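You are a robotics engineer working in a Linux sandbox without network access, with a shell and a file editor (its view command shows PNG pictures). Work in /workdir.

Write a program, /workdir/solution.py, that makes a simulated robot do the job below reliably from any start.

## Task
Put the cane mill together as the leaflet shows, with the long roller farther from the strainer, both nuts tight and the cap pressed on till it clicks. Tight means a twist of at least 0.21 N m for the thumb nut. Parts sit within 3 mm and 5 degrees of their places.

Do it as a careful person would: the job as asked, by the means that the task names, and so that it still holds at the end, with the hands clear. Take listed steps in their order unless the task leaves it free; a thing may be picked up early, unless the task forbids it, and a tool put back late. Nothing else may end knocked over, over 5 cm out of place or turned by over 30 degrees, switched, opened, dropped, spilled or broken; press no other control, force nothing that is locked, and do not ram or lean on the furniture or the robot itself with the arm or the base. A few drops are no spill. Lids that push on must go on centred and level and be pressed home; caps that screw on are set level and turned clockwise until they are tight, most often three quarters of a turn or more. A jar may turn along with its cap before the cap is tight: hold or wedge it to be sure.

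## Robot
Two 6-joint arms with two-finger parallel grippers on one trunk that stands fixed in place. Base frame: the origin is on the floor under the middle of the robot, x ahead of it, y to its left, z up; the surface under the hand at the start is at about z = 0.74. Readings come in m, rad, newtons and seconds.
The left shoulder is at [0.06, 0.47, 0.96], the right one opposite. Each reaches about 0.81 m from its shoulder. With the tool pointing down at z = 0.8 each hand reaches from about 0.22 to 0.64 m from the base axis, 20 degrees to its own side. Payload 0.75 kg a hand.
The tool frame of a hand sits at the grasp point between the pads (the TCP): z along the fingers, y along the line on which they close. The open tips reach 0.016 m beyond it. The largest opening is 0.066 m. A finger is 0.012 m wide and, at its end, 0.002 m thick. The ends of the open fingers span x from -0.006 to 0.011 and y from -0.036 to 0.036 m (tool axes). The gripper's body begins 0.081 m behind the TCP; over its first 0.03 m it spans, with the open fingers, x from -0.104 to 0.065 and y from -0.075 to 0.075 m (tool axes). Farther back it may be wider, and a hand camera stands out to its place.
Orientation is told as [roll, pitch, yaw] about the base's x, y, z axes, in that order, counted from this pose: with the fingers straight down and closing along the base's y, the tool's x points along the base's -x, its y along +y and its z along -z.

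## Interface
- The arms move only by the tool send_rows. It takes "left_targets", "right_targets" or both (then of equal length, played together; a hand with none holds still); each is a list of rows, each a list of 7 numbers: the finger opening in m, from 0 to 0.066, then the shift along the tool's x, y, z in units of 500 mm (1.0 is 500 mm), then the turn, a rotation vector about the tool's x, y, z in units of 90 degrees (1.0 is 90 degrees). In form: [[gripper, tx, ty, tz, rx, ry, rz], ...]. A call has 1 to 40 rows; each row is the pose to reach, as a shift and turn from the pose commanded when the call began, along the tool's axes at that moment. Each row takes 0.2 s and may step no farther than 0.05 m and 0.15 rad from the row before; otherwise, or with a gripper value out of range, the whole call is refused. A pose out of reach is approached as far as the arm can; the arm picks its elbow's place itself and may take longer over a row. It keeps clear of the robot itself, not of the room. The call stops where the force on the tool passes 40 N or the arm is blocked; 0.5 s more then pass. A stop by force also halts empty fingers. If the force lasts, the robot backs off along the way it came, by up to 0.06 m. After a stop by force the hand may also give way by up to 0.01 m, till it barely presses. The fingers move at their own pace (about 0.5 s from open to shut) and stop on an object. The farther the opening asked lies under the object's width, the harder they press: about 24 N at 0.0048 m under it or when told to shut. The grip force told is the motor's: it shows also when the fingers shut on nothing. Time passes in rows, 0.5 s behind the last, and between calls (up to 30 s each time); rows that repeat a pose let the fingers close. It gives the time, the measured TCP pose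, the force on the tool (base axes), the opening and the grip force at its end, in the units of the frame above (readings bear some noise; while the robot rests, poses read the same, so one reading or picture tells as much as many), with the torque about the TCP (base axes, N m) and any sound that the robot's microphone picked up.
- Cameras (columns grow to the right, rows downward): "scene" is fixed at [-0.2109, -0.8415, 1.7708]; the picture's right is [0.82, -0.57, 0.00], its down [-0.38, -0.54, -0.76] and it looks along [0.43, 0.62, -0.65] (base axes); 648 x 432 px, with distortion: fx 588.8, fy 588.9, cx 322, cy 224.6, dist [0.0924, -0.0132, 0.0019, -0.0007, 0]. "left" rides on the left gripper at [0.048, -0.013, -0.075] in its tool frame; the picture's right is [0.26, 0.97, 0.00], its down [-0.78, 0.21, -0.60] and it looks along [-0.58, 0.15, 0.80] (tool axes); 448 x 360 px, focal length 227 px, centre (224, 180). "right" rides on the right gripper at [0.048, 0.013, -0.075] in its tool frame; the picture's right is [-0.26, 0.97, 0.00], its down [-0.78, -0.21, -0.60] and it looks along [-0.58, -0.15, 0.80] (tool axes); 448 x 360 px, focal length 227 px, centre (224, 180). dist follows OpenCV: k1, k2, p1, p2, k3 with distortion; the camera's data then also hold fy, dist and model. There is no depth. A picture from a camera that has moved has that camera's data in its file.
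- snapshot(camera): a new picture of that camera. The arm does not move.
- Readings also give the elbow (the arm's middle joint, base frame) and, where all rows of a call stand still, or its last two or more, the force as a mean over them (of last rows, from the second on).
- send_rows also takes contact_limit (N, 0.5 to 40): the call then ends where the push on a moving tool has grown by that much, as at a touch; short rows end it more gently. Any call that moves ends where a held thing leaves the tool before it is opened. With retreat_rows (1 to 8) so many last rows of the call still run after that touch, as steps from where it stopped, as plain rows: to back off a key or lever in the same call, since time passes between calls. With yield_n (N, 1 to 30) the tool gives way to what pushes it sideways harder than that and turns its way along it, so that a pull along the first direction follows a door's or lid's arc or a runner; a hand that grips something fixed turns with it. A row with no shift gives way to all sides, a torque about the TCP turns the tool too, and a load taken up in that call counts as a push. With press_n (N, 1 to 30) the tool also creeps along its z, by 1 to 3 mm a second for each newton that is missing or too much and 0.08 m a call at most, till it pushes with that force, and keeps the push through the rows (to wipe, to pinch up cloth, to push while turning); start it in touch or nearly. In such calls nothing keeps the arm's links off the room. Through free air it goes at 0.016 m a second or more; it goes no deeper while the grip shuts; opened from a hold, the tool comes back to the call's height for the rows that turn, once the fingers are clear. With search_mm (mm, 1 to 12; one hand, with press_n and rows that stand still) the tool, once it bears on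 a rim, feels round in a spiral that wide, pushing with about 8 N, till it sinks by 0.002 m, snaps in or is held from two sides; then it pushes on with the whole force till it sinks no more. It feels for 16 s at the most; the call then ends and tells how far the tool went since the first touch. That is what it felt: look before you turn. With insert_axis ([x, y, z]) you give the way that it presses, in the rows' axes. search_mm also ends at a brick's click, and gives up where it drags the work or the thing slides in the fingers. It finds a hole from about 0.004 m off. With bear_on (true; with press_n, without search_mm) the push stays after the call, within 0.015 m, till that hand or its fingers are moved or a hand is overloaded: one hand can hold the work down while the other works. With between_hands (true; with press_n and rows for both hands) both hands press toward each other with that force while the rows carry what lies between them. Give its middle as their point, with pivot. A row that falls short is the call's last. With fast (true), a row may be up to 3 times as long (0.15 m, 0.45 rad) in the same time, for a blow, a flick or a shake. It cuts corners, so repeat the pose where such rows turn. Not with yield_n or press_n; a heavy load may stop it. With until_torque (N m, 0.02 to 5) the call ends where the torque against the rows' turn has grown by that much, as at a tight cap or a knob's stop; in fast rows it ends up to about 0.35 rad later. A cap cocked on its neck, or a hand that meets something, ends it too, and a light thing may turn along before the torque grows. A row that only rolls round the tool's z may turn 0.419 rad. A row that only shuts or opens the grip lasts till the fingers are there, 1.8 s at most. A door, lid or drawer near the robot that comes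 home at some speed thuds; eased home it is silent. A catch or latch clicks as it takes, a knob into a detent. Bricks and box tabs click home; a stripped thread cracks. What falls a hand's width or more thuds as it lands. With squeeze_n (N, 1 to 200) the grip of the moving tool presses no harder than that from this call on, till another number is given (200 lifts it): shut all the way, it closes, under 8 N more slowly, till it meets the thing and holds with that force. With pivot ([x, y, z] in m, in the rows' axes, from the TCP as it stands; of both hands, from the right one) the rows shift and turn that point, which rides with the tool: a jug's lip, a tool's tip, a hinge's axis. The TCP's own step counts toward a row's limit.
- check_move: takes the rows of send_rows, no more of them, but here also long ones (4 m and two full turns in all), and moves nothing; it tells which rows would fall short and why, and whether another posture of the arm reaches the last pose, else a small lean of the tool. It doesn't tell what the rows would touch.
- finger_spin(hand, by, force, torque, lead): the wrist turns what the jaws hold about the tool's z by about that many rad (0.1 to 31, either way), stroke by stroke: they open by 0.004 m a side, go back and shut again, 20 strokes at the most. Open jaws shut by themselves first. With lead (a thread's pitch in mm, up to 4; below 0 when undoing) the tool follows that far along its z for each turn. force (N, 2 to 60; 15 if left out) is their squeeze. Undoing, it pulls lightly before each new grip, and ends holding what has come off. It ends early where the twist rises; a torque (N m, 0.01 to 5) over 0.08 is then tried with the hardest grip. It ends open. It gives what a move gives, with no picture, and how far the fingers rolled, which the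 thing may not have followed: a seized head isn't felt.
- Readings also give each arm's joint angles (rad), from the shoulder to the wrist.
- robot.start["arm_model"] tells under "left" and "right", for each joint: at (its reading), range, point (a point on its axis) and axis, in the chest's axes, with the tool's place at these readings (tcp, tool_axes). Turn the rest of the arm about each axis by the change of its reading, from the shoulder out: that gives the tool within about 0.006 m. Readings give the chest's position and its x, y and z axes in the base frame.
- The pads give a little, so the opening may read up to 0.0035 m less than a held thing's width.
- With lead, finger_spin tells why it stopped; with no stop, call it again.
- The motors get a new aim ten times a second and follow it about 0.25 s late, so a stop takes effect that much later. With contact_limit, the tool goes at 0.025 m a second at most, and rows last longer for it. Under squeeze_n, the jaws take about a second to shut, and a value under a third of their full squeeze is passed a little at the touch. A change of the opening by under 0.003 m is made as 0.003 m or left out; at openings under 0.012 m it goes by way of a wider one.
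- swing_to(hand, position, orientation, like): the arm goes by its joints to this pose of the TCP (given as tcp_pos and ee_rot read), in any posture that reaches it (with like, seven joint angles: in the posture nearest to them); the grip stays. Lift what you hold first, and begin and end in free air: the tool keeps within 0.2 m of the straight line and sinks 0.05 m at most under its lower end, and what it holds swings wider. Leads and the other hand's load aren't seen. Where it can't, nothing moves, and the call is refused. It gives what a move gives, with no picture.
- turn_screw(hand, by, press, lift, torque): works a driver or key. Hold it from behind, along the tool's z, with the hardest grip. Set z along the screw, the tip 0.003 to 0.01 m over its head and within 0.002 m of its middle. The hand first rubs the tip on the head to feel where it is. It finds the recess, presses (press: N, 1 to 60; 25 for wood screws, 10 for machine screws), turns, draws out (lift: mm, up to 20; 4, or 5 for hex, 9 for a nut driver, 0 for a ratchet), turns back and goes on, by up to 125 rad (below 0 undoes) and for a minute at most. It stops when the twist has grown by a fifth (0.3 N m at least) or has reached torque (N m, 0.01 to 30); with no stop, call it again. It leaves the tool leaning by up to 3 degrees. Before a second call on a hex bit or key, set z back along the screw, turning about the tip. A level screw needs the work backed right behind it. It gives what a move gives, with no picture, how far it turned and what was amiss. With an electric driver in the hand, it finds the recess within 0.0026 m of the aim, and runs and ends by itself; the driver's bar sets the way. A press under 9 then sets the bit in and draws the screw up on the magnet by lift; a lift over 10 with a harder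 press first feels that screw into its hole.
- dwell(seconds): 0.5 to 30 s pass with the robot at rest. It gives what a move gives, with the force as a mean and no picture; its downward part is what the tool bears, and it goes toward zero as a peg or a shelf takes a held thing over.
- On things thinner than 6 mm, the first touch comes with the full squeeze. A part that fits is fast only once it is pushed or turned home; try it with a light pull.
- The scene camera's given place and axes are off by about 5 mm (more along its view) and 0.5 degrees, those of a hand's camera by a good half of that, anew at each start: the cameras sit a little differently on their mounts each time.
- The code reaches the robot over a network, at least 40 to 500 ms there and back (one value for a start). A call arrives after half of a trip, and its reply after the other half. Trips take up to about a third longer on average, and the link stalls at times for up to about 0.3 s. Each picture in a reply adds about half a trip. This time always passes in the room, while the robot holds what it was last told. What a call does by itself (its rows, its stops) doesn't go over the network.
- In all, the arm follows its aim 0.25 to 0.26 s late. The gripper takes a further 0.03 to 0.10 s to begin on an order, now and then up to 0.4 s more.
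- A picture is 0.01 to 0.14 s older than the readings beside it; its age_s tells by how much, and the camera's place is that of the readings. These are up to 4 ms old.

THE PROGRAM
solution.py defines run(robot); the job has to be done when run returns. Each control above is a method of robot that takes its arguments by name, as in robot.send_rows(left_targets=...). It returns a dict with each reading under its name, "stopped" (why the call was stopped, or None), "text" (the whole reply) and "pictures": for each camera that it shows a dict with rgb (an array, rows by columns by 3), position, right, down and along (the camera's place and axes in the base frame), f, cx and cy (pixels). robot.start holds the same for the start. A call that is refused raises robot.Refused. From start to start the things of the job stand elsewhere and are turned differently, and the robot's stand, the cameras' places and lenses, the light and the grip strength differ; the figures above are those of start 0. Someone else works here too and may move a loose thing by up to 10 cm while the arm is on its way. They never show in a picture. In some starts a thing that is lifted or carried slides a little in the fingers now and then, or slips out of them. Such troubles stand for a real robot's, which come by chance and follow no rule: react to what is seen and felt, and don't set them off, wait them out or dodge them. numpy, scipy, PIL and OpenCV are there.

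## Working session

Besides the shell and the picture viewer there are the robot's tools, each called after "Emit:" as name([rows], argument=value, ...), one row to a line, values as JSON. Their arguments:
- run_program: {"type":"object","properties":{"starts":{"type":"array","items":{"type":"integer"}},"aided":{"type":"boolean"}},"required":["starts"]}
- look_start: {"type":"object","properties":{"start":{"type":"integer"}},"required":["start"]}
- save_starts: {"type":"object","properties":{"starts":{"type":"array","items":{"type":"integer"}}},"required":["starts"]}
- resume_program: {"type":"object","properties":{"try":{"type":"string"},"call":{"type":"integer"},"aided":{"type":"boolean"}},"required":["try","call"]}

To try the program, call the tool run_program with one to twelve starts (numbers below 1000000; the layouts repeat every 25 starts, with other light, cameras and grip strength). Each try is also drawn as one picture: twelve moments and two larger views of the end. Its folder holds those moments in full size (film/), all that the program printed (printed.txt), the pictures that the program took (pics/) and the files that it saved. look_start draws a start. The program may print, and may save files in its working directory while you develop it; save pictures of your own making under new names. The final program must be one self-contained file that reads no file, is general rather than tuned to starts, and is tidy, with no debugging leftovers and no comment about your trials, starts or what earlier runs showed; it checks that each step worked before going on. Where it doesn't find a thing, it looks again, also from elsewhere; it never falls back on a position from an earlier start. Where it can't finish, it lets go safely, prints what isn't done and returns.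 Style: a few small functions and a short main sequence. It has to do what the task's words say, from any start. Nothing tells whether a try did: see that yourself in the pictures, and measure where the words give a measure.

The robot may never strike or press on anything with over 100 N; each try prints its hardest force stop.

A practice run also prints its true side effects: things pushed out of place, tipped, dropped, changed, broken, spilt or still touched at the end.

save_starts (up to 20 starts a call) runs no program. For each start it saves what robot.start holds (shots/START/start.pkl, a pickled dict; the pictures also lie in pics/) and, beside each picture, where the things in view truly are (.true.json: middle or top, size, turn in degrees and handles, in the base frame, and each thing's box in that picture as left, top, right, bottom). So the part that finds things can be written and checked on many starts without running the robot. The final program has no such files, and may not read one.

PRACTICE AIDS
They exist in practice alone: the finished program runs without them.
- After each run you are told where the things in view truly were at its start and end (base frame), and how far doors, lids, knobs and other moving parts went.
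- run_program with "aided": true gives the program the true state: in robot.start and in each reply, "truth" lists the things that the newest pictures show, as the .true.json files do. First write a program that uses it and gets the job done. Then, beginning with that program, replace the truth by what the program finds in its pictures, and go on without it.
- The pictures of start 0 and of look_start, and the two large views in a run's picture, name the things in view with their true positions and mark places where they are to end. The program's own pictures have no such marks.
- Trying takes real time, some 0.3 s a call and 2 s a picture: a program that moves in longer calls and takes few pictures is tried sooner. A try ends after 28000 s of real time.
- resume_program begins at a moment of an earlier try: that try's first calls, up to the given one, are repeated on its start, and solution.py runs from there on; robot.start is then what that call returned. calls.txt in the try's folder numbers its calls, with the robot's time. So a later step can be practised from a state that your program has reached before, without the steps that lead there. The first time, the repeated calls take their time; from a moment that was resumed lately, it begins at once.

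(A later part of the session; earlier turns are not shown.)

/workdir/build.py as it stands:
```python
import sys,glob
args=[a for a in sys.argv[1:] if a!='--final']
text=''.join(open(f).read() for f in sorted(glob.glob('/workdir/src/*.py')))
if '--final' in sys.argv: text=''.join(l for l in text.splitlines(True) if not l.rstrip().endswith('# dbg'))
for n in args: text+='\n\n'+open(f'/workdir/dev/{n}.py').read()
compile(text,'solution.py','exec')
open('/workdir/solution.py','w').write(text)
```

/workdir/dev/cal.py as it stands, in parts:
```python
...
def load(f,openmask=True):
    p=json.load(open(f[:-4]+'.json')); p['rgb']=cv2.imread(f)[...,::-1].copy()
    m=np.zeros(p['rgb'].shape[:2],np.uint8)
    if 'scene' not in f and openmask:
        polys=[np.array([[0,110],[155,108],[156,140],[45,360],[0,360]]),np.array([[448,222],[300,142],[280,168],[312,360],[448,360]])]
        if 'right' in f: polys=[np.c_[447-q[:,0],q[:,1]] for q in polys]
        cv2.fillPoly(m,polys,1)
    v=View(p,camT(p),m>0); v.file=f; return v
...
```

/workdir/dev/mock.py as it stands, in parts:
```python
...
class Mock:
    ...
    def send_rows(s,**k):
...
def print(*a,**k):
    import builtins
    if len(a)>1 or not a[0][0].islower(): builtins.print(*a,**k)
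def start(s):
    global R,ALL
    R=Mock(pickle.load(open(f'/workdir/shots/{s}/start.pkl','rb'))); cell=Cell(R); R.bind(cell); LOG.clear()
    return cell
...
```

```bash
cd /workdir && for s in 0 1 2 4 5 6 9 11 12 13 21 24; do echo "S$s"; grep -E "=====|stand over| placed|TRUTH|lean " runs/039_start$s/dbg.txt | awk '/=====/{k=$3; if(k=="bush")printf "\n  B:"; next} k!="bush"{next} /stand over/{printf " <%s%s>",substr($4,1,1),$7; next} /placed/{l=$0; gsub(/[\[\]]/," ",l); split(l,a," "); z=a[5]; p=1; next} /TRUTH/&&p{l=$0; gsub(/[\[\],]/," ",l); split(l,a," "); printf " %s(%d,%s)",z,a[5]*1000-(a[5]>0.85?885:797)+0.5,a[7]; p=0}' | cut -c1-170; echo; done
```

```text
S0

  B: <r15> 12.1(8,0) 6.3(0,0) 5.4(0,0) 2.6(0,0) 5.2(0,0) 3.8(0,0) 4.7(0,0) <r15> 2.6(0,0) 5.8(0,0) 2.2(0,0) 4.8(0,0) <r20> 0.7(0,0)
  B: <l15> 10.5(6,8) 4.(1,4) 5.(0,1) 4.6(0,0) 2.7(0,0) 3.3(0,0) 2.8(0,0)
  B: <l15> 13.6(11,5) 6.9(3,4) 5.2(1,0) 5.1(0,0) 2.5(0,0) 3.8(0,0) 5.3(0,0) <l15> 4.4(0,0) 3.9(0,0) 2.5(0,0) 3.4(0,0) 2.2(0,0)
  B: <r15> 13.2(10,2) 4.2(0,0) 3.6(0,0) 3.8(0,0) 4.1(0,0) 4.6(0,0) 4.(0,0) <r15> 2.3(0,0) 2.7(0,0) 2.(0,0) 2.5(0,0) 3.(0,0) 2.8(0,0)

S1

  B:
  B: <r28> 8.8(8,1) 0.9(0,1)
  B: <l28> 6.8(6,0) 0.8(0,1)
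  B: <l28> 8.9(8,3) 2.4(1,1) 2.1(0,0) 1.6(0,0)
  B: <r20> 8.3(8,1) 2.(1,0) 2.6(0,0) 2.(0,0)

S2

  B: <r28> 6.1(6,1) 1.(0,0)
  B: <l28> 8.9(8,1) 1.9(0,3) 0.8(0,0)
  B: <l20> 9.9(10,3) 2.(0,0) 1.5(0,0)
  B:
  B:
  B:
  B: <r28> <r28>

S4

  B: <r20> 6.9(6,1) 1.5(0,0)
  B: <r15> 10.4(5,2) 8.(1,5) 6.5(0,3) 5.2(0,0) 6.(0,0) 6.(0,0) 4.6(0,0) <r15> 7.2(0,0) 6.3(0,0) 4.6(0,0) 5.(0,0) 4.8(0,0) 4.3(0,0) 5.2(0,0) <r15> 5.6(0,0) 4.7(0,0) 6.1(0,

S5

  B: <r15> 10.9(7,1) 5.8(1,4) 4.7(0,0) 5.2(0,0) 4.(0,0) 4.6(0,0) 5.1(0,0) <r15> 2.3(0,0) 4.3(0,0) 5.(0,0) 4.8(0,0) 4.2(0,0) 3.1(0,0) 4.5(0,0) <r15> 3.6(0,0) 4.4(0,0) 3.4(
  B: <r15> 10.5(8,1) 4.(0,0) 3.4(0,0) 6.1(0,0) 3.9(0,0) 3.3(0,0) 5.7(0,0) <r15> 4.4(0,0) 4.5(0,0) 6.5(0,0) 5.4(0,0) 4.8(0,0) 7.1(0,0) 4.8(0,0) <r15> 2.4(0,0) 5.3(0,0) 4.8

S6

  B: <r20> 8.6(7,5) 1.4(0,0)
  B: <l15> 9.7(5,3) 4.3(0,1) <l15> 2.8(0,1) 3.5(0,0) 4.1(0,0) 4.2(0,0) <l15> 1.8(0,0) 2.8(0,0) 4.7(0,0) 3.8(0,0) 4.3(0,0) <l15> 4.(0,0) 4.4(0,0) 4.9(0,0) 4.4(0,0) 4.4(0,0

S9

  B: <l15> 13.1(8,1) 6.9(1,5) 5.7(0,2) 5.8(0,1) 6.(0,0) 4.1(0,0) 3.5(0,0) <l15> 5.2(0,0) 5.2(0,0) 5.(0,0) 5.3(0,0) 5.5(0,0) 4.8(0,0) 4.(0,0) <l15> 6.1(0,0) 6.2(0,0) 5.8(0
  B:
  B: <l15> 11.2(8,0) 6.2(1,7) 5.5(0,1) 4.5(0,0) 4.6(0,0) 5.2(0,0) 4.8(0,0) <l15> 5.6(0,0) 4.8(0,0) 4.6(0,0) 4.3(0,0) 4.7(0,0) 4.8(0,0) 4.9(0,0) <l15> 4.3(0,0) 5.3(0,0) 4.

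S11

  B:
  B: <r15> 11.(8,1) 6.8(0,2) 3.5(0,0) 4.2(0,0) 2.5(0,0)
  B: <r15> 12.2(8,1) 11.2(0,0)
  B: <r15> 4.7(10,180) 6.8(4,132)
  B:
  B:
  B:

S12

  B: <r15> 13.(8,1) 5.3(2,7) 5.7(1,5) 5.3(0,1) 4.3(0,0) 3.7(0,0) 4.1(0,0) <r15> 5.6(0,0) 6.4(0,0) 6.3(0,0) 4.9(0,0) 5.8(0,0) 3.2(0,0) 4.1(0,0) <r15> 4.7(0,0) 6.(0,0) 5.4(

S13

  B: <r15> 12.4(8,1) 7.(2,6) 5.6(0,0) 4.4(0,0) 3.5(0,0) 4.7(0,0) 4.8(0,0) <r15> 5.1(0,0) 2.6(0,0) 5.7(0,0) 3.5(0,0) 3.9(0,0) 5.5(0,0) 3.9(0,0) <r15> 3.5(0,0) 4.6(0,0) 4.5

S21

  B: <r15> 10.7(8,1) 2.2(0,0) 5.4(0,0) 4.1(0,0) 4.5(0,0) 4.2(0,0) 3.(0,0)
  B: <r15> 10.2(8,2) 5.(2,7) 4.6(1,5) 3.3(0,0) 3.1(0,0) 4.1(0,0) 3.3(0,0) <r15> 4.(0,0) 3.6(0,0) 3.5(0,0) 3.(0,0) 2.8(0,0) 3.(0,0) 3.7(0,0) <r15> 3.2(0,0) 4.(0,0) 3.3(0,0
  B: <l28> 6.1(7,5) 0.3(1,1)
  B: <r15> 12.1(10,4) 3.5(1,1) 3.(1,0) 3.7(1,0) 1.9(1,0)

S24

  B: <r15> 11.6(8,0) 2.3(0,1) 3.1(0,0) 1.8(0,0)
  B: <r15> 7.5(4,4) 6.3(0,1) 5.8(0,0) 4.6(0,0) 2.1(0,0)
```

```bash
cd /workdir && cat > dev/x22.py <<'E'
def experiment(r):
    L = pickle.load(open('/workdir/runs/039_start13/log.pkl', 'rb'))
    print(np.round(np.array(r.start['right_tcp_pos']) * 1e3, 1), r.start['time_s'], L[258][2]['time_s'])
    a = r.send_rows(**L[259][1])
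    print(np.round(np.array(a['right_tcp_pos']) * 1e3, 1), a['right_wrist_force'], a['stopped'])
E
python build.py rec world aid x22 && grep -n "^25[89]\b" runs/039_start13/calls.txt | cut -c1-200; sed -n 255,262p runs/039_start13/calls.txt | cut -c1-150
```

```text
258:258 636.3 s send_rows
259:259 638.3 s send_rows
255 631.0 s send_rows
256 632.9 s send_rows
257 634.5 s send_rows
258 636.3 s send_rows
259 638.3 s send_rows
260 639.6 s send_rows
261 641.4 s send_rows
262 642.9 s send_rows
```

Emit:
resume_program(try="039_start13", call=258, aided=true)

```text
start 13: the program ran to its end; ended at 641 s after 1 calls; force stops 0; side effects: cm bush3 is still touched; picture: runs/040_start13/film.png
truly, at the start (base frame, m): bronze bush middle [0.237, 0.194, 0.75], turned 46.0 degrees; bronze bush middle [0.589, 0.075, 0.75], turned 92.0 degrees; bronze bush middle [0.41, 0.105, 0.75], turned -16.0 degrees; bronze bush middle [0.469, -0.537, 0.75], turned 16.0 degrees; juice strainer middle [0.355, -0.396, 0.76], turned 123.0 degrees; feed guide middle [0.611, -0.006, 0.78], turned -150.0 degrees; long roller middle [0.318, 0.289, 0.818], turned 62.0 degrees; mill gear middle [0.567, -0.246, 0.751], turned -64.0 degrees; short roller middle [0.454, 0.29, 0.804], turned 71.0 degrees; mill gear middle [0.376, -0.256, 0.751], turned -17.0 degrees; mill bridge middle [0.419, 0.254, 0.745], turned -82.0 degrees; mill crank middle [0.49, -0.419, 0.769], turned 27.0 degrees; thumb nut middle [0.316, 0.377, 0.748], turned -7.0 degrees; thumb nut middle [0.29, -0.412, 0.748], turned 115.0 degrees; shaft cap middle [0.325, -0.012, 0.748], turned -6.0 degrees; cane mill base middle [0.452, -0.05, 0.82], turned -90.0 degrees
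truly, at the end (base frame, m): bronze bush middle [0.237, 0.194, 0.75], turned 46.0 degrees; bronze bush middle [0.589, 0.075, 0.75], turned 92.0 degrees; bronze bush middle [0.41, 0.105, 0.75], turned -16.0 degrees; bronze bush middle [0.47, -0.023, 0.797], turned 88.0 degrees; juice strainer middle [0.355, -0.396, 0.76], turned 123.0 degrees; feed guide middle [0.611, -0.006, 0.78], turned -150.0 degrees; long roller middle [0.318, 0.289, 0.818], turned 62.0 degrees; mill gear middle [0.567, -0.246, 0.751], turned -64.0 degrees; short roller middle [0.454, 0.29, 0.804], turned 71.0 degrees; mill gear middle [0.376, -0.256, 0.751], turned -17.0 degrees; mill bridge middle [0.419, 0.254, 0.745], turned -82.0 degrees; mill crank middle [0.49, -0.419, 0.769], turned 27.0 degrees; thumb nut middle [0.316, 0.377, 0.748], turned -7.0 degrees; thumb nut middle [0.29, -0.412, 0.748], turned 115.0 degrees; shaft cap middle [0.325, -0.012, 0.748], turned -6.0 degrees; cane mill base middle [0.452, -0.05, 0.82], turned -90.0 degrees
[467.5 -24.1 828.5] 636.3 636.3
[466.1 -24.9 824.3] [-6.0, -6.6, 19.8] None
calls 1 real s 7 cpu 0
```

```bash
cd /workdir && grep -n -B8 -A14 "STOPPED" runs/039_start2/dbg.txt | cut -c1-220 | head -48; cat > /tmp/a.py <<'E'
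import pickle,sys,numpy as np
L=pickle.load(open('runs/039_start2/log.pkl','rb'))
for n in range(450,463):
    name,k,r=L[n]
    if name!='send_rows': print(n,name); continue
    s=list(k)[0]
    print(n,s[:5],len(k[s]),'L',r['left_tcp_pos'],r['left_elbow'],'R',r['right_tcp_pos'],r['right_ee_rot'],r['right_elbow'])
E
python /tmp/a.py
```

```text
271-450  goal merit 0.99
272-450  travel risk 1.0 50 5
273-454   turn short roller [-0.3 -0.6 -0.5  0.2 -0.1 35.4] f 0.65 43 yaw 162
274-454   TRUTH [0.521, -0.027, 0.854] -107.0 0 [0.79, 0.917]
275-454  mill [ 1.2 -3.  -0.1] f 0.69 ERR [  2.1   2.2 106.2  56.  -56.7 -21.4]
276-457   turn short roller [-0.2 -0.2 -0.5  0.  -0.   8.5] f 0.69 66 yaw 162
277-457   TRUTH [0.521, -0.027, 0.854] -107.0 0 [0.79, 0.917]
278-457  mill [ 1.3 -4.6  0.5] f 0.67 ERR [  8.3  -1.7  65.2  18.    7.8 -37.7]
279:459 STOPPED stopped in row 6 (right hand): the force on the tool passed its limit at 40 N (the readings are from after the stop) (hand on the other arm); the commanded pose is now the measured one
280-459 SETBACK stopped in row 6 (right hand): the force on the tool passed its limit at 40 N (the readings are from after the stop) (hand on the other arm); the commanded pose is now the measured one
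281-459  goal merit 0.62
282-459  travel risk 2.6 20 8
283-464  put down [384.4 -25.4 740. ] [ 1.1 -0.9  0.4  0.4 -0.   0.4]
284-479  recheck mill [ 0.1 -2.9 -1.1 -0.7  2.5  2.8] f 0.57 3626
285-479 #ck 8 real 1551
286-479 ===== bush right seat score 1.60 w 31.5 from [385.6 -26.3 740. ] tilts [35, 35] t 1283.3
287-479  travel risk 0.6 20 5
288:480 STOPPED stopped in row 23 (right hand): the arm was blocked (hand on the other arm); the commanded pose is now the measured one
289-480 SETBACK stopped in row 23 (right hand): the arm was blocked (hand on the other arm); the commanded pose is now the measured one
290-496  recheck mill [ 1.   0.4 -1.1 -2.2 -1.1  1.9] f 0.58 3412
291-496 #ck 8 real 1583
292-496 ===== bush right seat score 1.71 w 31.5 from [385.6 -26.3 740. ] tilts [28, 28] t 1332.9
293-496  travel risk 0.7 18 5
294:498 STOPPED stopped in row 3 (right hand): the arm was blocked (hand on the other arm); the commanded pose is now the measured one
295-498 SETBACK stopped in row 3 (right hand): the arm was blocked (hand on the other arm); the commanded pose is now the measured one
296-514  recheck mill [-0.2  0.3 -0.8  0.4  0.8 -0.5] f 0.63 3103
297-514 #ck 8 real 1654
298-514 ===== bush right seat score 1.81 w 31.5 from [385.6 -26.3 740. ] tilts [28, 28] t 1385.5
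299-514  travel risk 0.6 18 5
300-517  see [-2.   1.4 -0.4  0.7 -1.1 -6.3] f 0.71
301-519  see [ 0.1 -0.1 -0.5  0.8  1.   1.4] f 0.75
302-520  grasp err [ 0.4  0.4 -0.6  1.3 -9.   3.2]
303-520   TRUTH [0.382, -0.033, 0.75] 158.0 0 [0.74, 0.759]
304-521  lift moment 8.8
305-523  goal merit 1.03
306-523  travel risk 1.3 36 5
307-527   wide 0.30 -> 0.55
308-527  hand [  -5.2   -0.3   -1.8   -7.7 -471.3    2.3] f 0.55 w 30.1
--
322-545  sink 30.2 [[3.4, 4.4, 37.4], [6.5, 2.8, 37.7], [5.9, 3.3, 37.5]] [ 780.3 -475.3 -166.5]
323-547  sink 30.2 [[1.3, -4.3, 31.3], [1.5, -3.5, 29.3]] [  389.9  -203.6 -1574. ]
324-550  sink 22.6 [[3.0, 0.0, 28.3], [2.1, -2.2, 23.2], [2.8, -0.8, 22.7]] [  316.9  -142.8 -1774.8]
325-552  sink 22.6 [[3.2, -0.5, 22.8], [3.2, -2.2, 20.1]] [  302.1  -147.6 -1799.8]
326-554  sink 15.0 [[2.1, -1.2, 16.0], [2.4, -2.1, 11.0]] [  284.   -139.  -1808.8]
327-556 #ck 8 real 2117
328-556  stand over right 0.70 tilt 28
329-556  travel risk 1.1 40 3
330:559 STOPPED stopped in row 3 (right hand): the force on the tool passed its limit at 40 N (the readings are from after the stop) (hand on the other arm); the commanded pose is now the measured one
450 snapshot
451 right 40 L [0.5089, 0.0294, 1.0017] [0.271, 0.2819, 1.0769] R [0.5074, -0.0753, 1.0174] [0.016, -0.422, 1.223] [0.2439, -0.3319, 1.1609]
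452 right 14 L [0.5089, 0.0296, 1.0025] [0.271, 0.2819, 1.0769] R [0.5027, -0.0474, 1.0607] [-0.021, -0.429, 0.782] [0.238, -0.2991, 1.141]
453 right 9 L [0.5056, 0.0291, 0.9947] [0.2709, 0.2809, 1.076] R [0.5212, -0.0329, 1.0014] [-0.018, -0.515, 0.777] [0.2319, -0.3061, 1.152]
454 snapshot
455 right 7 L [0.512, 0.0363, 0.9895] [0.2739, 0.2829, 1.0739] R [0.5239, -0.0334, 0.9967] [-0.016, -0.443, 0.766] [0.2451, -0.2939, 1.1281]
456 right 21 L [0.513, 0.0391, 0.9579] [0.2779, 0.2801, 1.0609] R [0.5284, -0.0365, 0.9626] [-0.001, -0.443, 0.751] [0.2462, -0.298, 1.1321]
457 snapshot
458 right 9 L [0.5101, 0.0371, 0.9465] [0.278, 0.278, 1.0561] R [0.527, -0.0404, 0.9503] [0.01, -0.427, 0.806] [0.248, -0.3021, 1.133]
459 right 7 L [0.5109, 0.0368, 0.9484] [0.2761, 0.2798, 1.064] R [0.5286, -0.0419, 0.9426] [-0.016, -0.426, 0.808] [0.2471, -0.3009, 1.133]
460 right 25 L [0.5099, 0.0379, 0.9475] [0.2771, 0.2797, 1.0619] R [0.384, -0.0429, 0.9395] [-0.033, -0.431, 0.76] [0.157, -0.33, 1.2141]
461 right 12 L [0.51, 0.0379, 0.9475] [0.2771, 0.2797, 1.0619] R [0.3843, -0.0431, 0.782] [-0.026, -0.45, 0.772] [0.1909, -0.2821, 1.1631]
462 snapshot
```

```bash
cd /workdir && sed -n 252,271p runs/039_start2/dbg.txt | cut -c1-200; cat > /tmp/a.py <<'E'
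import pickle,sys,numpy as np
L=pickle.load(open('runs/039_start2/log.pkl','rb'))
for n in range(434,446):
    name,k,r=L[n]
    if name!='send_rows': print(n,name); continue
    s=list(k)[0]
    print(n,s[:5],len(k[s]),'L',r['left_tcp_pos'],r['left_joint angles'],'R',r['right_tcp_pos'], [l for l in r['text'].split('\n') if not l.startswith(('left_', 'right_', 'left joints', 'right joints', 'truth', 'chest', 'time', 'stops so'))])
E
python /tmp/a.py
```

```text
418  travel risk 1.5 11 3
421  placed [  0.2  -0.2   9.9  32.1 -17.6  17.7] f 0.61 0.78
421   TRUTH [0.52, 0.028, 0.895] -77.0 3 [0.884, 0.905]
426   lean 13 [2.72, -1.63, 15.92] 
427  leant [ 0.8 -0.7 -0.9] [  0.6  -0.8 -11.3]
430  placed [ 0.   0.3  2.  -0.5 -4.5 14. ] f 0.66 0.70
430   TRUTH [0.521, 0.027, 0.885] -77.0 0 [0.876, 0.895]
435   lean 14 [-5.5, 5.58, 16.08] 
436  leant [0.3 0.4 0.7] [-0.3  0.3 -4.5]
439  placed [  0.    0.2   1.5  15.1   4.8 -17.5] f 0.67 0.66
439   TRUTH [0.521, 0.027, 0.885] -77.0 0 [0.876, 0.895]
439 #ck 8 real 1461
439 ===== bush right seat score 1.51 w 31.5 from [ 352.3 -359.1  738.7] tilts [28, 28] t 626.9
440  travel risk 0.2 51 1
444  see [ 2.1  0.2  2.  -0.1  0.5 10.3] f 0.78
446  see [-0.  -0.1 -0.9 -1.8 -2.1  0.3] f 0.73
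447  grasp err [ 0.6 -0.6 -0.3  1.1 -1.7 -1.8]
447   TRUTH [0.342, -0.367, 0.75] -78.0 0 [0.74, 0.759]
448  lift moment 6.0
450  goal merit 0.99
434 left_ 6 L [0.5202, 0.0239, 0.9231] [0.721, 0.977, 0.0, 0.485, 0.161, 1.374, -0.361] R [0.2865, -0.4564, 1.0817] []
435 left_ 21 L [0.52, 0.0242, 0.9176] [0.721, 0.969, 0.0, 0.517, 0.161, 1.351, -0.361] R [0.2865, -0.4564, 1.0817] []
436 left_ 3 L [0.52, 0.0244, 0.9179] [0.721, 0.965, 0.0, 0.525, 0.162, 1.347, -0.361] R [0.2865, -0.4564, 1.0817] []
437 left_ 4 L [0.5188, 0.0263, 0.9226] [0.719, 0.963, 0.0, 0.51, 0.159, 1.37, -0.361] R [0.2865, -0.4564, 1.0817] []
438 left_ 5 L [0.5197, 0.0234, 0.9369] [0.719, 1.098, 0.0, 0.195, 0.166, 1.555, -0.318] R [0.2865, -0.4564, 1.0817] []
439 snapshot
440 left_ 38 L [0.51, 0.0304, 0.989] [0.723, 0.997, 0.0, 0.223, 0.159, 1.6, -0.318] R [0.2865, -0.4564, 1.0817] ['left hand out of reach, approached as far as the arm can: row 3 (row 3: the arm is stretched; short by 0.011 m and 0.0 rad)']
441 right 40 L [0.5095, 0.0299, 0.9956] [0.724, 0.993, 0.0, 0.209, 0.159, 1.606, -0.316] R [0.3566, -0.3865, 0.9005] []
442 right 15 L [0.5093, 0.0297, 0.9969] [0.726, 0.991, 0.0, 0.211, 0.159, 1.604, -0.316] R [0.3457, -0.3701, 0.8349] []
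443 right 5 L [0.5092, 0.0297, 0.9974] [0.726, 0.99, 0.0, 0.211, 0.159, 1.604, -0.316] R [0.3357, -0.3716, 0.8125] []
444 snapshot
445 right 6 L [0.5091, 0.0295, 0.9979] [0.726, 0.988, 0.0, 0.211, 0.159, 1.604, -0.316] R [0.3454, -0.37, 0.7836] []
```

```bash
cd /workdir && cat > dev/extras.py <<'E'
import pickle,sys,glob,re,numpy as np
for f in sorted(glob.glob('runs/%s_*/log.pkl'%sys.argv[1])):
    L=pickle.load(open(f,'rb'))
    for n,(name,k,r) in enumerate(L):
        if name!='send_rows': continue
        s=list(k)[0]
        e=[l for l in r['text'].split('\n') if not l.startswith(('left_', 'right_', 'left joints', 'right joints', 'truth', 'chest', 'time', 'stops so','stopped'))]
        if e: print(f[9:-8],n,s[0],len(k[s]),'dt %.1f'%(r['time_s']-L[n-1][2].get('time_s',r['time_s'])),np.round(r[s[:-7]+'joint angles'],2)[[1,3,4,5,6]],re.sub('(left|right) hand |approached as far as the arm can','',' '.join(e))[:110])
E
python dev/extras.py 039
```

```text
start2 440 l 38 dt 0.0 [ 1.    0.22  0.16  1.6  -0.32] out of reach, : row 3 (row 3: the arm is stretched; short by 0.011 m and 0.0 rad)
start24 290 l 40 dt 9.6 [ 0.58  1.15  0.85  1.7  -0.72] heard: thud, thud
start9 454 l 11 dt 1.9 [-1.23  2.72  0.39  1.04  2.74] out of reach, : row 7 (row 7: the arm would meet the robot's body; short by 0.022 m and 0.0 rad)
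```

```bash
cd /workdir && for s in 0 1 6 11; do echo "== S$s"; grep -E "=====|SETBACK|relay|found|gone|closer" runs/039_start$s/dbg.txt | sed -e 's/score//; s/tilts//' | cut -c1-110 | grep -v " found .* False f 0.[5-9]" | awk '{k=$0; sub(/^[0-9]+ /,"",k); if(k!=p) print; p=k}' | tail -32; done
```

```text
== S0
398 ===== guide right seat  1.20 w 52.0 from [264.6 -49.8 740.5]  [41, 41] t 626.4
425 ===== bridge left seat  0.59 w 48.0 from [452.3 291.9 740.4]  [28, 28] t 1054.6
463 ===== bush left seat  1.55 w 31.5 from [263.8 180.  741. ]  [20, 20] t 1215.7
564 SETBACK the bush does not go home
615 ===== bush right seat  1.56 w 31.5 from [ 315.2 -171.6  739.9]  [20, 20] t 1122.4
699 SETBACK the bush does not go home
758 ===== nut left seat  1.58 w 30.0 from [354.5 246.8 739.2]  [10, 10] t 1586.9
862  relay 0 2165 first -1.00 onward 0.91 None
862  relay 90 4508 first -1.00 onward 1.13 None
862  relay 105 4480 first -1.00 onward 1.11 None
862  relay 180 4338 first -1.00 onward -1.00 None
862 SETBACK no nut is within reach
872  relay 0 2165 first -1.00 onward 0.95 None
872  relay 90 4508 first -1.00 onward 1.22 None
872  relay 105 4480 first -1.00 onward 1.16 None
872  relay 180 4338 first -1.00 onward -1.00 None
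872 SETBACK no nut is within reach
885  relay 0 2165 first -1.00 onward 1.06 None
885  relay 90 4508 first -1.00 onward 1.27 None
885  relay 105 4480 first -1.00 onward 1.25 None
885  relay 180 4338 first -1.00 onward -1.00 None
885 SETBACK no nut is within reach
898  relay 0 2165 first -1.00 onward 1.18 None
898  relay 90 4508 first -1.00 onward 1.22 None
898  relay 105 4480 first -1.00 onward 1.28 None
898  relay 180 4338 first -1.00 onward -1.00 None
898 SETBACK no nut is within reach
911  relay 0 2165 first -1.00 onward 1.31 None
911  relay 90 4508 first -1.00 onward 1.27 None
911  relay 105 4480 first -1.00 onward 1.54 None
911  relay 180 4338 first -1.00 onward -1.00 None
911 SETBACK no nut is within reach
== S1
531 ===== nut right RELAY  0.33 w 30.0 from [ 578.4 -357.6  760.8]  [45, 45] t 1350.6
534 ===== nut right seat  1.06 w 30.0 from [ 578.8 -356.8  740.8]  [53, 53] t 1371.6
537  relay 0 1738 first -1.00 onward 0.99 None
537  relay 90 3556 first 0.86 onward 1.40 (np.float64(1.22), array([410.7, 228.9]))
537  relay 0 1712 first -1.00 onward 0.74 None
537  relay 90 3509 first 0.97 onward 1.30 (np.float64(1.22), array([ 577. , -366.6]))
537 ===== nut right RELAY  0.33 w 30.0 from [ 578.3 -358.1  760.6]  [45, 45] t 1383.3
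540 ===== nut right seat  1.06 w 30.0 from [ 578.8 -356.9  740.9]  [53, 53] t 1404.0
543  relay 0 1738 first -1.00 onward 0.99 None
543  relay 90 3553 first 0.86 onward 1.40 (np.float64(1.22), array([410.7, 228.9]))
543  relay 0 1712 first -1.00 onward 0.74 None
543  relay 90 3509 first 0.99 onward 1.30 (np.float64(1.22), array([ 577. , -366.6]))
543 ===== nut right RELAY  0.33 w 30.0 from [ 578.3 -357.9  760.8]  [45, 45] t 1415.7
546 ===== nut right seat  1.06 w 30.0 from [ 578.8 -356.8  741. ]  [53, 53] t 1437.3
549  relay 0 1738 first -1.00 onward 0.99 None
549  relay 90 3553 first 0.86 onward 1.40 (np.float64(1.22), array([410.7, 228.9]))
549  relay 0 1712 first -1.00 onward 0.74 None
549  relay 90 3509 first 0.99 onward 1.30 (np.float64(1.22), array([ 577. , -366.6]))
549 ===== nut right RELAY  0.34 w 30.0 from [ 578.3 -357.9  760.8]  [45, 45] t 1449.2
552 ===== nut right seat  1.05 w 30.0 from [ 578.8 -356.6  740.8]  [53, 53] t 1471.4
555  relay 0 1738 first -1.00 onward 0.99 None
555  relay 90 3553 first 0.86 onward 1.40 (np.float64(1.22), array([410.7, 228.9]))
555  relay 0 1712 first -1.00 onward 0.74 None
555  relay 90 3509 first 1.00 onward 1.30 (np.float64(1.22), array([ 577. , -366.6]))
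555 ===== nut right RELAY  0.34 w 30.0 from [ 578.1 -357.8  760.8]  [45, 45] t 1483.2
558 ===== nut right seat  1.05 w 30.0 from [ 578.7 -356.7  740.5]  [53, 53] t 1504.3
561  relay 0 1738 first -1.00 onward 0.99 None
561  relay 90 3553 first 0.86 onward 1.40 (np.float64(1.22), array([410.7, 228.9]))
561  relay 0 1712 first -1.00 onward 0.74 None
561  relay 90 3509 first 0.98 onward 1.30 (np.float64(1.22), array([ 577. , -366.6]))
561 ===== nut right RELAY  0.33 w 30.0 from [ 578.1 -358.   760.6]  [45, 45] t 1516.3
564 ===== nut right seat  1.05 w 30.0 from [ 578.8 -356.6  740.7]  [53, 53] t 1539.4
== S6
77 ===== bush right seat  1.49 w 31.5 from [ 361.7 -337.5  739.8]  [28, 28] t 171.7
115 ===== bush left seat  1.49 w 31.5 from [304.3 136.3 740. ]  [20, 20] t 241.6
160 SETBACK a pose is out of reach
341 SETBACK the bush does not go home
== S11
79  found long roller False f 0.20 [ 336.7 -106.5  737.2] 0
79  found long roller False f 0.20 [522.4  64.3 736.1] 0
79  found long roller True f 0.71 [553.2 111.  753.6] 65
79 ===== bush right seat  1.59 w 31.5 from [ 356.9 -327.6  740.9]  [10, 10] t 176.1
84 SETBACK the bush is not where it was
100 ===== bush right seat  1.65 w 31.5 from [ 412.  -246.5  742.5]  [10, 10] t 312.9
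162 ===== bush right seat  1.50 w 31.5 from [335.1 113.6 740.6]  [28, 28] t 461.0
197 SETBACK the bush is not in its seat
207 ===== bush right seat  0.81 w 31.5 from [549.8 -89.9 777.8]  [15, 15] t 572.9
243 SETBACK the bush is not in its seat
254 ===== bush right seat  1.30 w 31.5 from [ 535.4 -134.5  786.1]  [41, 41] t 684.4
257 SETBACK the bush is not where it was
271 ===== bush right seat  1.48 w 31.5 from [513.4 -73.7 790.5]  [15, 15] t 737.7
281 SETBACK stopped in row 5 (right hand): the held thing left the tool; the commanded pose is now the measure
295 ===== bush right seat  1.41 w 31.5 from [387.1 174.8 757.3]  [60, 60] t 811.7
298 SETBACK the bush is not where it was
```

```bash
cd /workdir && awk '$1>=162 && $1<=298' runs/039_start11/dbg.txt | grep -v "relay\|#ck\|travel\|lift\|goal merit" | cut -c1-170
```

```text
162  placed [  0.3   0.4   2.5  -5.9  10.4 -17.5] f 0.72 0.73
162   TRUTH [0.52, -0.073, 0.797] 95.0 0 [0.787, 0.806]
162 ===== bush right seat score 1.50 w 31.5 from [335.1 113.6 740.6] tilts [28, 28] t 461.0
166  see [-1.1 -1.   1.1 -0.1 -0.8 -4.2] f 0.73
168  see [ 0.3 -0.2 -0.7 -0.8  3.1 -0.6] f 0.76
169  grasp err [-0.5 -0.1 -0.4 -2.2 -2.8 -6.5]
169   TRUTH [0.342, 0.113, 0.75] -145.0 0 [0.74, 0.759]
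175  mill [-0.6 -0.1  0.2] f 0.75 ERR [ -4.2  -3.9  47.3   0.2   1.3 -12.1]
178  mill [-0.6 -0.3  0.2] f 0.70 ERR [  1.1   1.8  21.3  10.5 -10.    8.1]
180  centre [[-1.1, -1.8, 13.6], [-0.3, -0.6, 13.2]] [-5.7  1.5  9.2]
180   TRUTH [0.52, -0.128, 0.81] 157.0 1 [0.801, 0.82]
181  sink 9.0 [[0.4, 1.4, 7.7]] [ 3.2 -2.6  2.6]
184  stand over right 0.67 tilt 15
188  placed [ 0.4 -0.2 12.2 10.2  9.8  1.8] f 0.71 0.80
188   TRUTH [0.52, -0.127, 0.805] 157.0 1 [0.795, 0.815]
193   lean 13 [-2.4, -0.99, 4.61] 
194  leant [ 0.1 -0.9 -2.7] [ -0.2 -12.  -22.5]
197  placed [ -0.4  -0.1  11.2  -0.3 -17.5  14.4] f 0.71 0.33
197   TRUTH [0.52, -0.073, 0.797] 95.0 0 [0.787, 0.806]
197 SETBACK the bush is not in its seat
207  recheck mill [ 0.7  0.2  0.7  2.3 -1.9 -0.7] f 0.61 1890
207  found bush False f 0.61 [549.8 -89.9 777.8] 0
207 ===== bush right seat score 0.81 w 31.5 from [549.8 -89.9 777.8] tilts [15, 15] t 572.9
212  see [  1.4   0.8   0.5   1.8   0.8 -10.4] f 0.70
214  see [ 0.4 -0.2 -0.4  1.6  0.6 -0.3] f 0.68
215  grasp err [  0.8  -0.1   1.6  -1.8  -4.7 -10.7]
215   TRUTH [0.557, -0.089, 0.793] -154.0 180 [0.784, 0.803]
218   wide 0.41 -> 0.62
218  hand [  1.6  -0.1   2.3  -1.  -87.   -0.3] f 0.62 w 30.1
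221  mill [-1.  -0.2 -0.4] f 0.64 ERR [-5.3 -2.2 28.8  3.  -8.1 -4.2]
223  mill [-0.9 -0.1 -0.2] f 0.62 ERR [-1.3  0.9 15.7  6.3  1.3 63.7]
227  centre [[0.6, -1.4, 15.4], [0.6, -1.2, 14.8], [-0.3, 0.9, 10.9], [0.2, 1.1, 12.0]] [ -1.6 -11.7  62.2]
227   TRUTH [0.519, -0.124, 0.817] 180.0 175 [0.805, 0.828]
228  sink 9.0 [[-0.3, -0.1, 8.3]] [-11.5 -15.3  53.7]
231  stand over right 0.81 tilt 15
234  placed [-0.1  0.5  4.7 -8.8  5.8 15.5] f 0.72 0.68
234   TRUTH [0.52, -0.126, 0.807] -180.0 180 [0.798, 0.817]
239   lean 13 [-2.98, -0.33, 10.13] 
240  leant [-1.3  0.  -3.7] [ -2.7  -6.4 -14.6]
243  placed [ 0.3 -0.2  6.8  7.5  9.8  1.1] f 0.69 0.32
243   TRUTH [0.545, -0.135, 0.801] -168.0 132 [0.78, 0.823]
243 SETBACK the bush is not in its seat
254  recheck mill [ 0.5  0.1  0.5  3.  -3.   0.3] f 0.63 1892
254  found bush False f 0.52 [ 535.4 -134.5  786.1] 0
254  found bush False f 0.52 [ 535.4 -134.5  786.1] 0
254 ===== bush right seat score 1.30 w 31.5 from [ 535.4 -134.5  786.1] tilts [41, 41] t 684.4
257  see [    0.6    -1.     24.9 -3140.6    59.7     6.9] f 0.34
257 SETBACK the bush is not where it was
271  recheck mill [ 0.1  0.1  0.3  4.1 -1.1  2.6] f 0.64 1988
271  found bush False f 0.81 [513.4 -73.7 790.5] 0
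271 ===== bush right seat score 1.48 w 31.5 from [513.4 -73.7 790.5] tilts [15, 15] t 737.7
276  see [0.1 0.5 1.2 0.7 1.3 5. ] f 0.72
278  see [0.4 0.1 0.1 1.6 2.1 1.5] f 0.59
279  grasp err [ 0.8  0.2 -0.5 -1.3  1.9 -1.4]
279   TRUTH [0.52, -0.073, 0.797] 95.0 0 [0.787, 0.806]
281 STOPPED stopped in row 5 (right hand): the held thing left the tool; the commanded pose is now the measured one
281 SETBACK stopped in row 5 (right hand): the held thing left the tool; the commanded pose is now the measured one
295  recheck mill [ 0.4  0.4  0.5 -1.6 -1.4 -2.8] f 0.62 1866
295  found bush False f 0.62 [387.1 174.8 757.3] 0
295 ===== bush right seat score 1.41 w 31.5 from [387.1 174.8 757.3] tilts [60, 60] t 811.7
298  see [ -2.2 -13.6  14.8   1.9  -4.   -2.4] f 0.16
298 SETBACK the bush is not where it was
```

```bash
cd /workdir && awk '$1>=255 && $1<=310' runs/039_start24/dbg.txt | grep -v "#ck" | cut -c1-170 | head -44; echo; grep -n "=====\|SETBACK" runs/039_start21/dbg.txt | cut -c1-130 | tail -22
```

```text
255  mill [-0.4  0.6  0.8] f 0.78 ERR [-6.2  5.2 34.  -9.8 11.7  6.9]
257  mill [0.1 0.  0.5] f 0.74 ERR [ -0.1   1.1  25.6   1.1   1.4 -73.5]
260  centre [[0.0, 0.9, 18.7], [-1.0, 0.7, 17.6], [0.4, 0.7, 18.1]] [ -2.3  -3.5 -78.2]
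260   TRUTH [0.52, -0.077, 0.873] -66.0 0 [0.809, 0.937]
261  sink 13.5 [[1.3, 0.1, 12.8]] [ -1.6  -7.1 -77.8]
264  sink 8.3 [[2.1, -0.8, 11.9], [-0.4, 1.0, 2.3]] [  0.6   6.3 -71.1]
265  sink 3.5 [[0.4, 0.3, 1.4]] [ -0.2   0.1 -70. ]
268  placed [ -0.5   0.3  -0.6  -1.2   0.1 -45.4] f 0.78 0.70
268   TRUTH [0.52, -0.077, 0.854] -65.0 0 [0.79, 0.918]
268  relay 0 888 first 0.32 onward 1.18 (np.float64(0.78), array([403.8, 148.1]))
268 ===== long roller left seat score 0.13 w 47.5 from [541.2 177.6 757.2] tilts [8, 75] t 681.3
268  travel risk 1.8 39 8
272  see [ -0.4   0.7  -0.2   4.  -20.    3.5] f 0.69
274  see [-0.   0.1 -0.3 -2.7 -3.  -0.1] f 0.66
277  grasp err [-2.   0.7 -2.5 24.  15.9  4.7]
277   TRUTH [0.546, 0.103, 0.783] -82.0 70 [0.733, 0.834]
278  lift moment 12.3
280  hand [  0.    2.4   0.2  -3.6   3.2 -12.7] f 0.61 w 47.5
280  goal merit -0.48
280 SETBACK the long roller cannot be set in as it is held
280  goal merit -0.27
280  goal merit -2.25
280  goal merit 0.46
280  travel risk 21.3 76 14
287  put down [313.8  58.1 895.2] [  1.4  -0.9   5.   -6.6 -16.8   1. ]
290 HEARD ['heard: thud, thud']
302  recheck mill [ 0.3 -0.1 -0.   1.6 -1.  -0.3] f 0.71 1326
302  relay 0 888 first -1.00 onward 1.27 None
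302  relay 90 998 first 1.36 onward 1.24 (np.float64(1.18), array([306.2, 185.5]))
302 ===== long roller left RELAY score 0.47 w 47.5 from [315.2  57.2 895.2] tilts [90, 0] t 797.8
302  travel risk 0.6 29 3
305  see [  5.8  -9.5  -4.9  16.1  -6.  513. ] f 0.22
305 SETBACK the long roller is not where it was

387:711 ===== bush left seat score 1.14 w 31.5 from [478.3 170.4 739.4] tilts [53, 53] t 1777.5
432:777 ===== nut left seat score 1.31 w 30.0 from [387.6 352.7 737.2] tilts [20, 20] t 1837.7
436:783 ===== nut right seat score 1.30 w 30.0 from [ 512.5 -337.2  739.4] tilts [41, 41] t 1933.0
444:788 ===== nut right RELAY score 0.45 w 30.0 from [ 513.8 -339.   759. ] tilts [45, 45] t 1969.4
466:836 ===== nut left RELAY score 0.43 w 30.0 from [388.2 354.1 758.5] tilts [45, 45] t 1959.3
485:906 ===== nut left seat score 1.39 w 30.0 from [393.  366.1 751.5] tilts [36, 47] t 2337.6
489:910 ===== nut left seat score 1.38 w 30.0 from [413.6 370.7 753.4] tilts [39, 53] t 2355.5
493:914 ===== nut left seat score 1.34 w 30.0 from [394.2 364.8 753.3] tilts [32, 60] t 2369.1
497:918 ===== nut left seat score 1.38 w 30.0 from [412.7 370.4 752.8] tilts [35, 53] t 2382.4
501:922 ===== nut left seat score 1.38 w 30.0 from [394.4 364.4 753.1] tilts [39, 53] t 2397.0
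505:926 ===== nut left seat score 1.36 w 30.0 from [413.3 370.5 753.2] tilts [37, 53] t 2411.3
557:1044 SETBACK the fingers missed the nut
582:1083 ===== nut right RELAY score 0.40 w 30.0 from [ 538.6 -353.8  757.7] tilts [32, 15] t 2134.9
586:1089 SETBACK the nut is not where it was
595:1121 ===== nut right RELAY score 0.31 w 30.0 from [ 538.6 -353.6  757.2] tilts [35, 15] t 3031.7
599:1127 SETBACK the nut is not where it was
608:1159 ===== nut right RELAY score 0.35 w 30.0 from [ 538.5 -353.7  757.4] tilts [35, 15] t 3145.3
612:1165 SETBACK the nut is not where it was
621:1197 ===== nut right RELAY score 0.36 w 30.0 from [ 538.6 -353.6  757.4] tilts [35, 15] t 3258.6
625:1203 SETBACK the nut is not where it was
634:1235 ===== nut right RELAY score 0.38 w 30.0 from [ 538.5 -353.5  757.5] tilts [34, 15] t 3371.4
638:1241 SETBACK the nut is not where it was
```

```bash
cd /workdir && cat src/j_find.py | grep -v '^$' | sed -n '55,150p'
```

```text
                matrix = np.diag([0.5, 0.5, 1]) @ view.lens @ view.camera[:3, :3].T @ plane
                total += cv2.warpPerspective(image, matrix, self.SIZE[::-1], flags=cv2.INTER_LINEAR | cv2.WARP_INVERSE_MAP)
            self.layers[..., level] = np.moveaxis(100 * total[..., :-1] / (total[..., -1:] + 150), -1, 0)
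        bare = cv2.morphologyEx((self.layers[0, ..., 0] > 50).astype(np.uint8), cv2.MORPH_OPEN, np.ones((9, 9), np.uint8))
        border = max(cv2.findContours(bare, cv2.RETR_EXTERNAL, cv2.CHAIN_APPROX_SIMPLE)[0], key=cv2.contourArea)
        self.table = np.argwhere(cv2.fillConvexPoly(np.zeros_like(bare), cv2.convexHull(border), 1)) * self.CELL[:2] + self.CORNER[:2]
    def read(self, layer, places, offsets):
        """A layer's values (0 to 1) at each offset (columns) from each place (rows)."""
        cells, steps = (np.rint(points / self.CELL).astype(np.int32) for points in (places - self.CORNER, offsets))
        _, _, width, height = self.layers.shape
        columns = ((cells[:, 0] * width + cells[:, 1]) * height)[:, None] + (steps[:, 0] * width + steps[:, 1]) * height
        return np.take(self.layers[layer], columns + np.clip(cells[:, 2:] + steps[:, 2], 0, height - 1), mode="clip") * np.float32(0.01)
    def explain(self, shape, colour):
        """Fades a colour around a thing that accounts for it."""
        corners = np.rint((edge_points(shape) - self.CORNER) / self.CELL).astype(np.int32)[:, 1::-1]
        area = cv2.fillConvexPoly(np.zeros(self.SIZE, np.uint8), cv2.convexHull(corners.copy()), 1)
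        self.layers[list(COLOURS).index(colour), cv2.dilate(area, np.ones((7, 7), np.uint8)) > 0] //= 3
    def search(self, shape, colour, families, terrain, count, places):
        """The likeliest poses, best first, of a shape that rests on the terrain."""
        layer, body = list(COLOURS).index(colour), inner_points(shape, 40)
        middle, hull, found = body.mean(0), load_balls(shape)[:, :3], []
        places = np.c_[places, terrain.heights(places)]
        paint = self.read(layer, places, np.outer(np.arange(4, 40, 8) * MM, UP)).max(1)
        coarse = np.all(np.rint((places - self.CORNER) / self.CELL)[:, :2] % 2 == 0, 1)
        places = places[(paint > 0.25) & (coarse | (len(families) == 1))]
        for tilted, yaws in families:
            feet = (hull - middle) @ tilted.T
            feet = feet[np.argsort(feet[:, 2])][::1 + len(feet) // 80]
            T = pose(-tilted @ middle - feet[0] * UP, tilted)
            edges, normals, _ = outline(shape.at(T), OVERHEAD, spacing=4)
            edges, normals = edges[::1 + len(edges) // 70], normals[::1 + len(edges) // 70] @ [1, -1j]
            for R in about(2, yaws):
                at = np.c_[places[:, :2], terrain.rest(places, (feet - feet[0] * UP) @ R.T)]
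                paint = self.read(layer, at, apply(T, body) @ R.T).mean(1)
                at, paint = at[paint > 0.2], paint[paint > 0.2]
                doubled = (normals * (R[0, 0] + 1j * R[1, 0])) ** 2 / len(edges)
                scores = paint * (0.15 * paint + self.read(-2, at, edges @ R.T) @ doubled.real + self.read(-1, at, edges @ R.T) @ doubled.imag)
                found += [(scores[i], pose(at[i], R) @ T) for i in peaks(at, scores, count)]
        ends = np.array([apply(T, [hull.min(0), hull.max(0)]).ravel() for _, T in found])
        return [found[i] for i in peaks(ends, np.array([score for score, _ in found]), count, 0.03)]
def best_views(views, T, count, others=Shape()):
    """The views that show most of a place, from nearest and steepest."""
    points = T[:3, 3] + np.r_[np.c_[0.025 * polygon(6), np.zeros(6)], [0.03 * UP]]
    def worth(view):
        sight = view.eye - T[:3, 3]
        shown = view.shows(view.project(points)) & ~hidden(others.solids, view.eye, points)
        return shown.mean() ** 2 * (sight @ view.camera[:3, 2] < 0) * sight[2] / (sight @ sight)
    return sorted(views, key=worth)[-count:]
def find_mill(views):
    """Where one arm's views show the mill, and how well it fits there."""
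    volume = Volume(views, 0.06)
    guesses = volume.search(BASE, "steel", attitudes(BASE, [0]), Terrain([]), 8, volume.table[::3])
    fits = [fit(BASE, T, [view], [0.01] * 3 + [0.05] * 3, search=15, reaches=(8, 6, 4, 2))
            for _, T in guesses for view in best_views(views, T, 2)]
    T, found, _ = max(fits, key=lambda result: result[1] * min(result[2], 150), default=(pose(), 0, 0))
    return pose([*T[:2, 3], TABLE_Z], yaw=yaw_of(T)), found
def find_fixtures(volume, mill):
    """The leaflet, which stands behind the mill, and the rollers' holder."""
    ground, fixtures = Terrain([BASE.at(mill)]), []
    behind = volume.table[volume.table[:, 0] > mill[0, 3] + 0.1]
    for score, T in volume.search(LEAFLET_FOOT, "steel", [(np.eye(3), np.arange(-0.6, 0.6, 0.03))], ground, 1, behind):
        fixtures += [LEAFLET.at(T)] * int(score > 0.12)
    free = volume.table[Terrain(fixtures).heights(volume.table) < TABLE_Z + 0.001]
    for score, T in volume.search(HOLDER, "bronze", attitudes(HOLDER, [0], period=np.pi), ground, 1, free):
        fixtures += [HOLDER.at(T)] * int(score > 0.25)
    return fixtures, free
def find_part(volume, kind, terrain, others, places, fallen, hints=()):
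    """Where a part of this kind shows best, upright or also fallen, and how well it fits there."""
    shape, sides = SHAPES[kind], 4 if kind in ("guide", "bridge", "crank") else 1
    middle, guesses, matches = pose(inner_points(shape, 40).mean(0)), [(0.3, T, 0.03) for T in hints], [(0, pose(), 0)]
    for tilts, sway, count in [([0], 0.01, 6), (range(60, 121, 10) if kind in WEIGHTS else range(15, 181, 15), 0.15, 14)][:1 + fallen]:
        families = attitudes(shape, tilts, sides, LOOKS_ALIKE.get(kind, 0.01))
        guesses += [(score, T, sway) for score, T in volume.search(shape, PAINT.get(kind, "steel"), families, terrain, count, places)]
    for score, T, sway in guesses:
        T, found, count = fit(shape.at(inverse(middle)), T @ middle, best_views(volume.views, T @ middle, 5, others),
                              [0.006, 0.006, 0.003, sway, sway, 0.15], others, search=4, reaches=(4, 3, 2))
        found *= min(1, count / 60)
        matches.append((found * score ** 0.25 * (1 - sway), T @ inverse(middle), found))
    find_part.matches = matches  # dbg
    return max(matches, key=lambda match: match[0])[1:]
def longest(rollers, views, others):
    """Which of these rollers' poses shows the long one's shaft best."""
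    end = loft(square(5.1), [(1, 128), (1, 144.7)]) + PIN
    return np.argmax([fit(end, T, best_views(views, T @ pose(0.13 * UP), 5, others), [0.002] * 3 + [0.01, 0.01, 0.3], others, search=2)[1]
                      for T in rollers])
```

```bash
cd /workdir && grep -B7 "SETBACK the mill is not" runs/039_start1/dbg.txt | cut -c1-150; echo; grep -B9 "SETBACK.*cannot be set" runs/039_start21/dbg.txt | cut -c1-150;  grep -A12 "SETBACK.*cannot be set" runs/039_start21/dbg.txt | cut -c1-150; echo; grep -B12 "STOPPED.*blocked" runs/039_start21/dbg.txt | cut -c1-170; echo; grep -B9 "SETBACK the fingers missed" runs/039_start21/dbg.txt | cut -c1-150
```

```text
264  grasp err [  0.5  -0.4   0.1   1.9   2.7 -38.6]
264   TRUTH [0.355, 0.055, 0.78] 176.0 0 [0.74, 0.82]
265  lift moment 6.9
267  hand [  0.4  -0.3   0.6 -20.5 -26.8 -29.6] f 0.56 w 51.5
267  goal merit 0.80
267  travel risk 1.9 67 11
272  hand [  0.2  -0.2   1.3   4.1 -14.7  -0.9] f 0.64 w 51.5
272 SETBACK the mill is not where it was

466  travel risk 1.6 41 3
470  see [   2.8   -3.     4.  -388.2  113.6    3.8] f 0.59
472  see [ -0.6   0.1  -0.2 -55.1  27.6   0.4] f 0.49
473  grasp err [ 0.1 -1.1  0.1  2.3 -1.7  1.4]
473   TRUTH [0.511, 0.283, 0.764] -109.0 90 [0.73, 0.798]
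474  lift moment 8.7
476   wide 0.11 -> 0.37
476  hand [ 34.1  -0.3  15.7  -1.1 387.1   0.1] f 0.37 w 15.6
476  goal merit -1.00
476 SETBACK the long roller cannot be set in as it is held
476 SETBACK the long roller cannot be set in as it is held
476  goal merit 1.47
476  travel risk 1.9 85 8
481   wide 0.43 -> 0.56
481  hand [ 10.9  -1.3   6.4   5.3 156.8   9.1] f 0.56 w 15.6
483  put down [359.9 -44.6 740. ] [  2.6  -3.8   1.9 -12.7  -6.7   0.9]
501  recheck mill [-2.1  3.4  0.1 -0.5  1.1 -2.7] f 0.58 1117
501 #ck 4 real 1338
501 ===== long roller left seat score 1.11 w 15.6 from [362.4 -48.4 740. ] tilts [28, 28] t 1256.2
501  travel risk 0.5 50 3
505  see [ -1.8   0.6   2.2   4.    1.4 -77.2] f 0.48
507  see [ 0.1 -1.5 -1.6 -7.2  2.1 -6.4] f 0.59
509  grasp err [ 0.2 -0.2 -1.2  7.3 -0.3 -1.1]

576 #ck 6 real 1535
576 ===== bridge right seat score 1.08 w 48.0 from [360.3 135.3 740. ] tilts [28, 28] t 1088.7
578  travel risk 0.4 25 1
581  travel risk 0.9 24 3
584  see [ 0.   0.1 -1.  -1.5  3.   1.9] f 0.86
586  see [-0.3 -0.4  0.3  0.6  1.4 -0.8] f 0.84
588  grasp err [ -0.1  -0.7  -1.2 -11.    5.9  -1. ]
588   TRUTH [0.364, 0.134, 0.745] -120.0 0 [0.74, 0.751]
589  lift moment 9.4
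591  hand [  0.1  -1.5  -0.2 -15.2 -14.8   8.6] f 0.82 w 47.8
591  goal merit 0.66
591  travel risk 1.3 22 5
592 STOPPED stopped in row 7 (right hand): the arm was blocked; the commanded pose is now the measured one

1008  turned 1 4.1 w 29.9 [-0.7 -0.  -1.1] 0.09
1009  turned 1 4.0 w 29.9 [-0.5  0.  -1.1] 0.12
1010  turned 18 3.7 w 29.9 [ 1.3  0.9 -1.6] 0.1
1017  turned 24 3.2 w 28.1 [ 1.9  3.7 -7.7] 0.15
1021  turned 24 2.7 w 27.9 [ 1.8  1.1 -0.1] 0.13
1025  turned 24 2.2 w 28.1 [ 1.2  1.3 -1.1] 0.12
1029  turned 24 1.8 w 27.9 [1.6 1.7 0.1] 0.12
1034  turned 24 1.3 w 28.1 [ 1.4  0.9 -1.2] 0.12
1038  turned 24 0.8 w 27.9 [ 0.8  0.6 -1.1] 0.06
1044 SETBACK the fingers missed the nut
```

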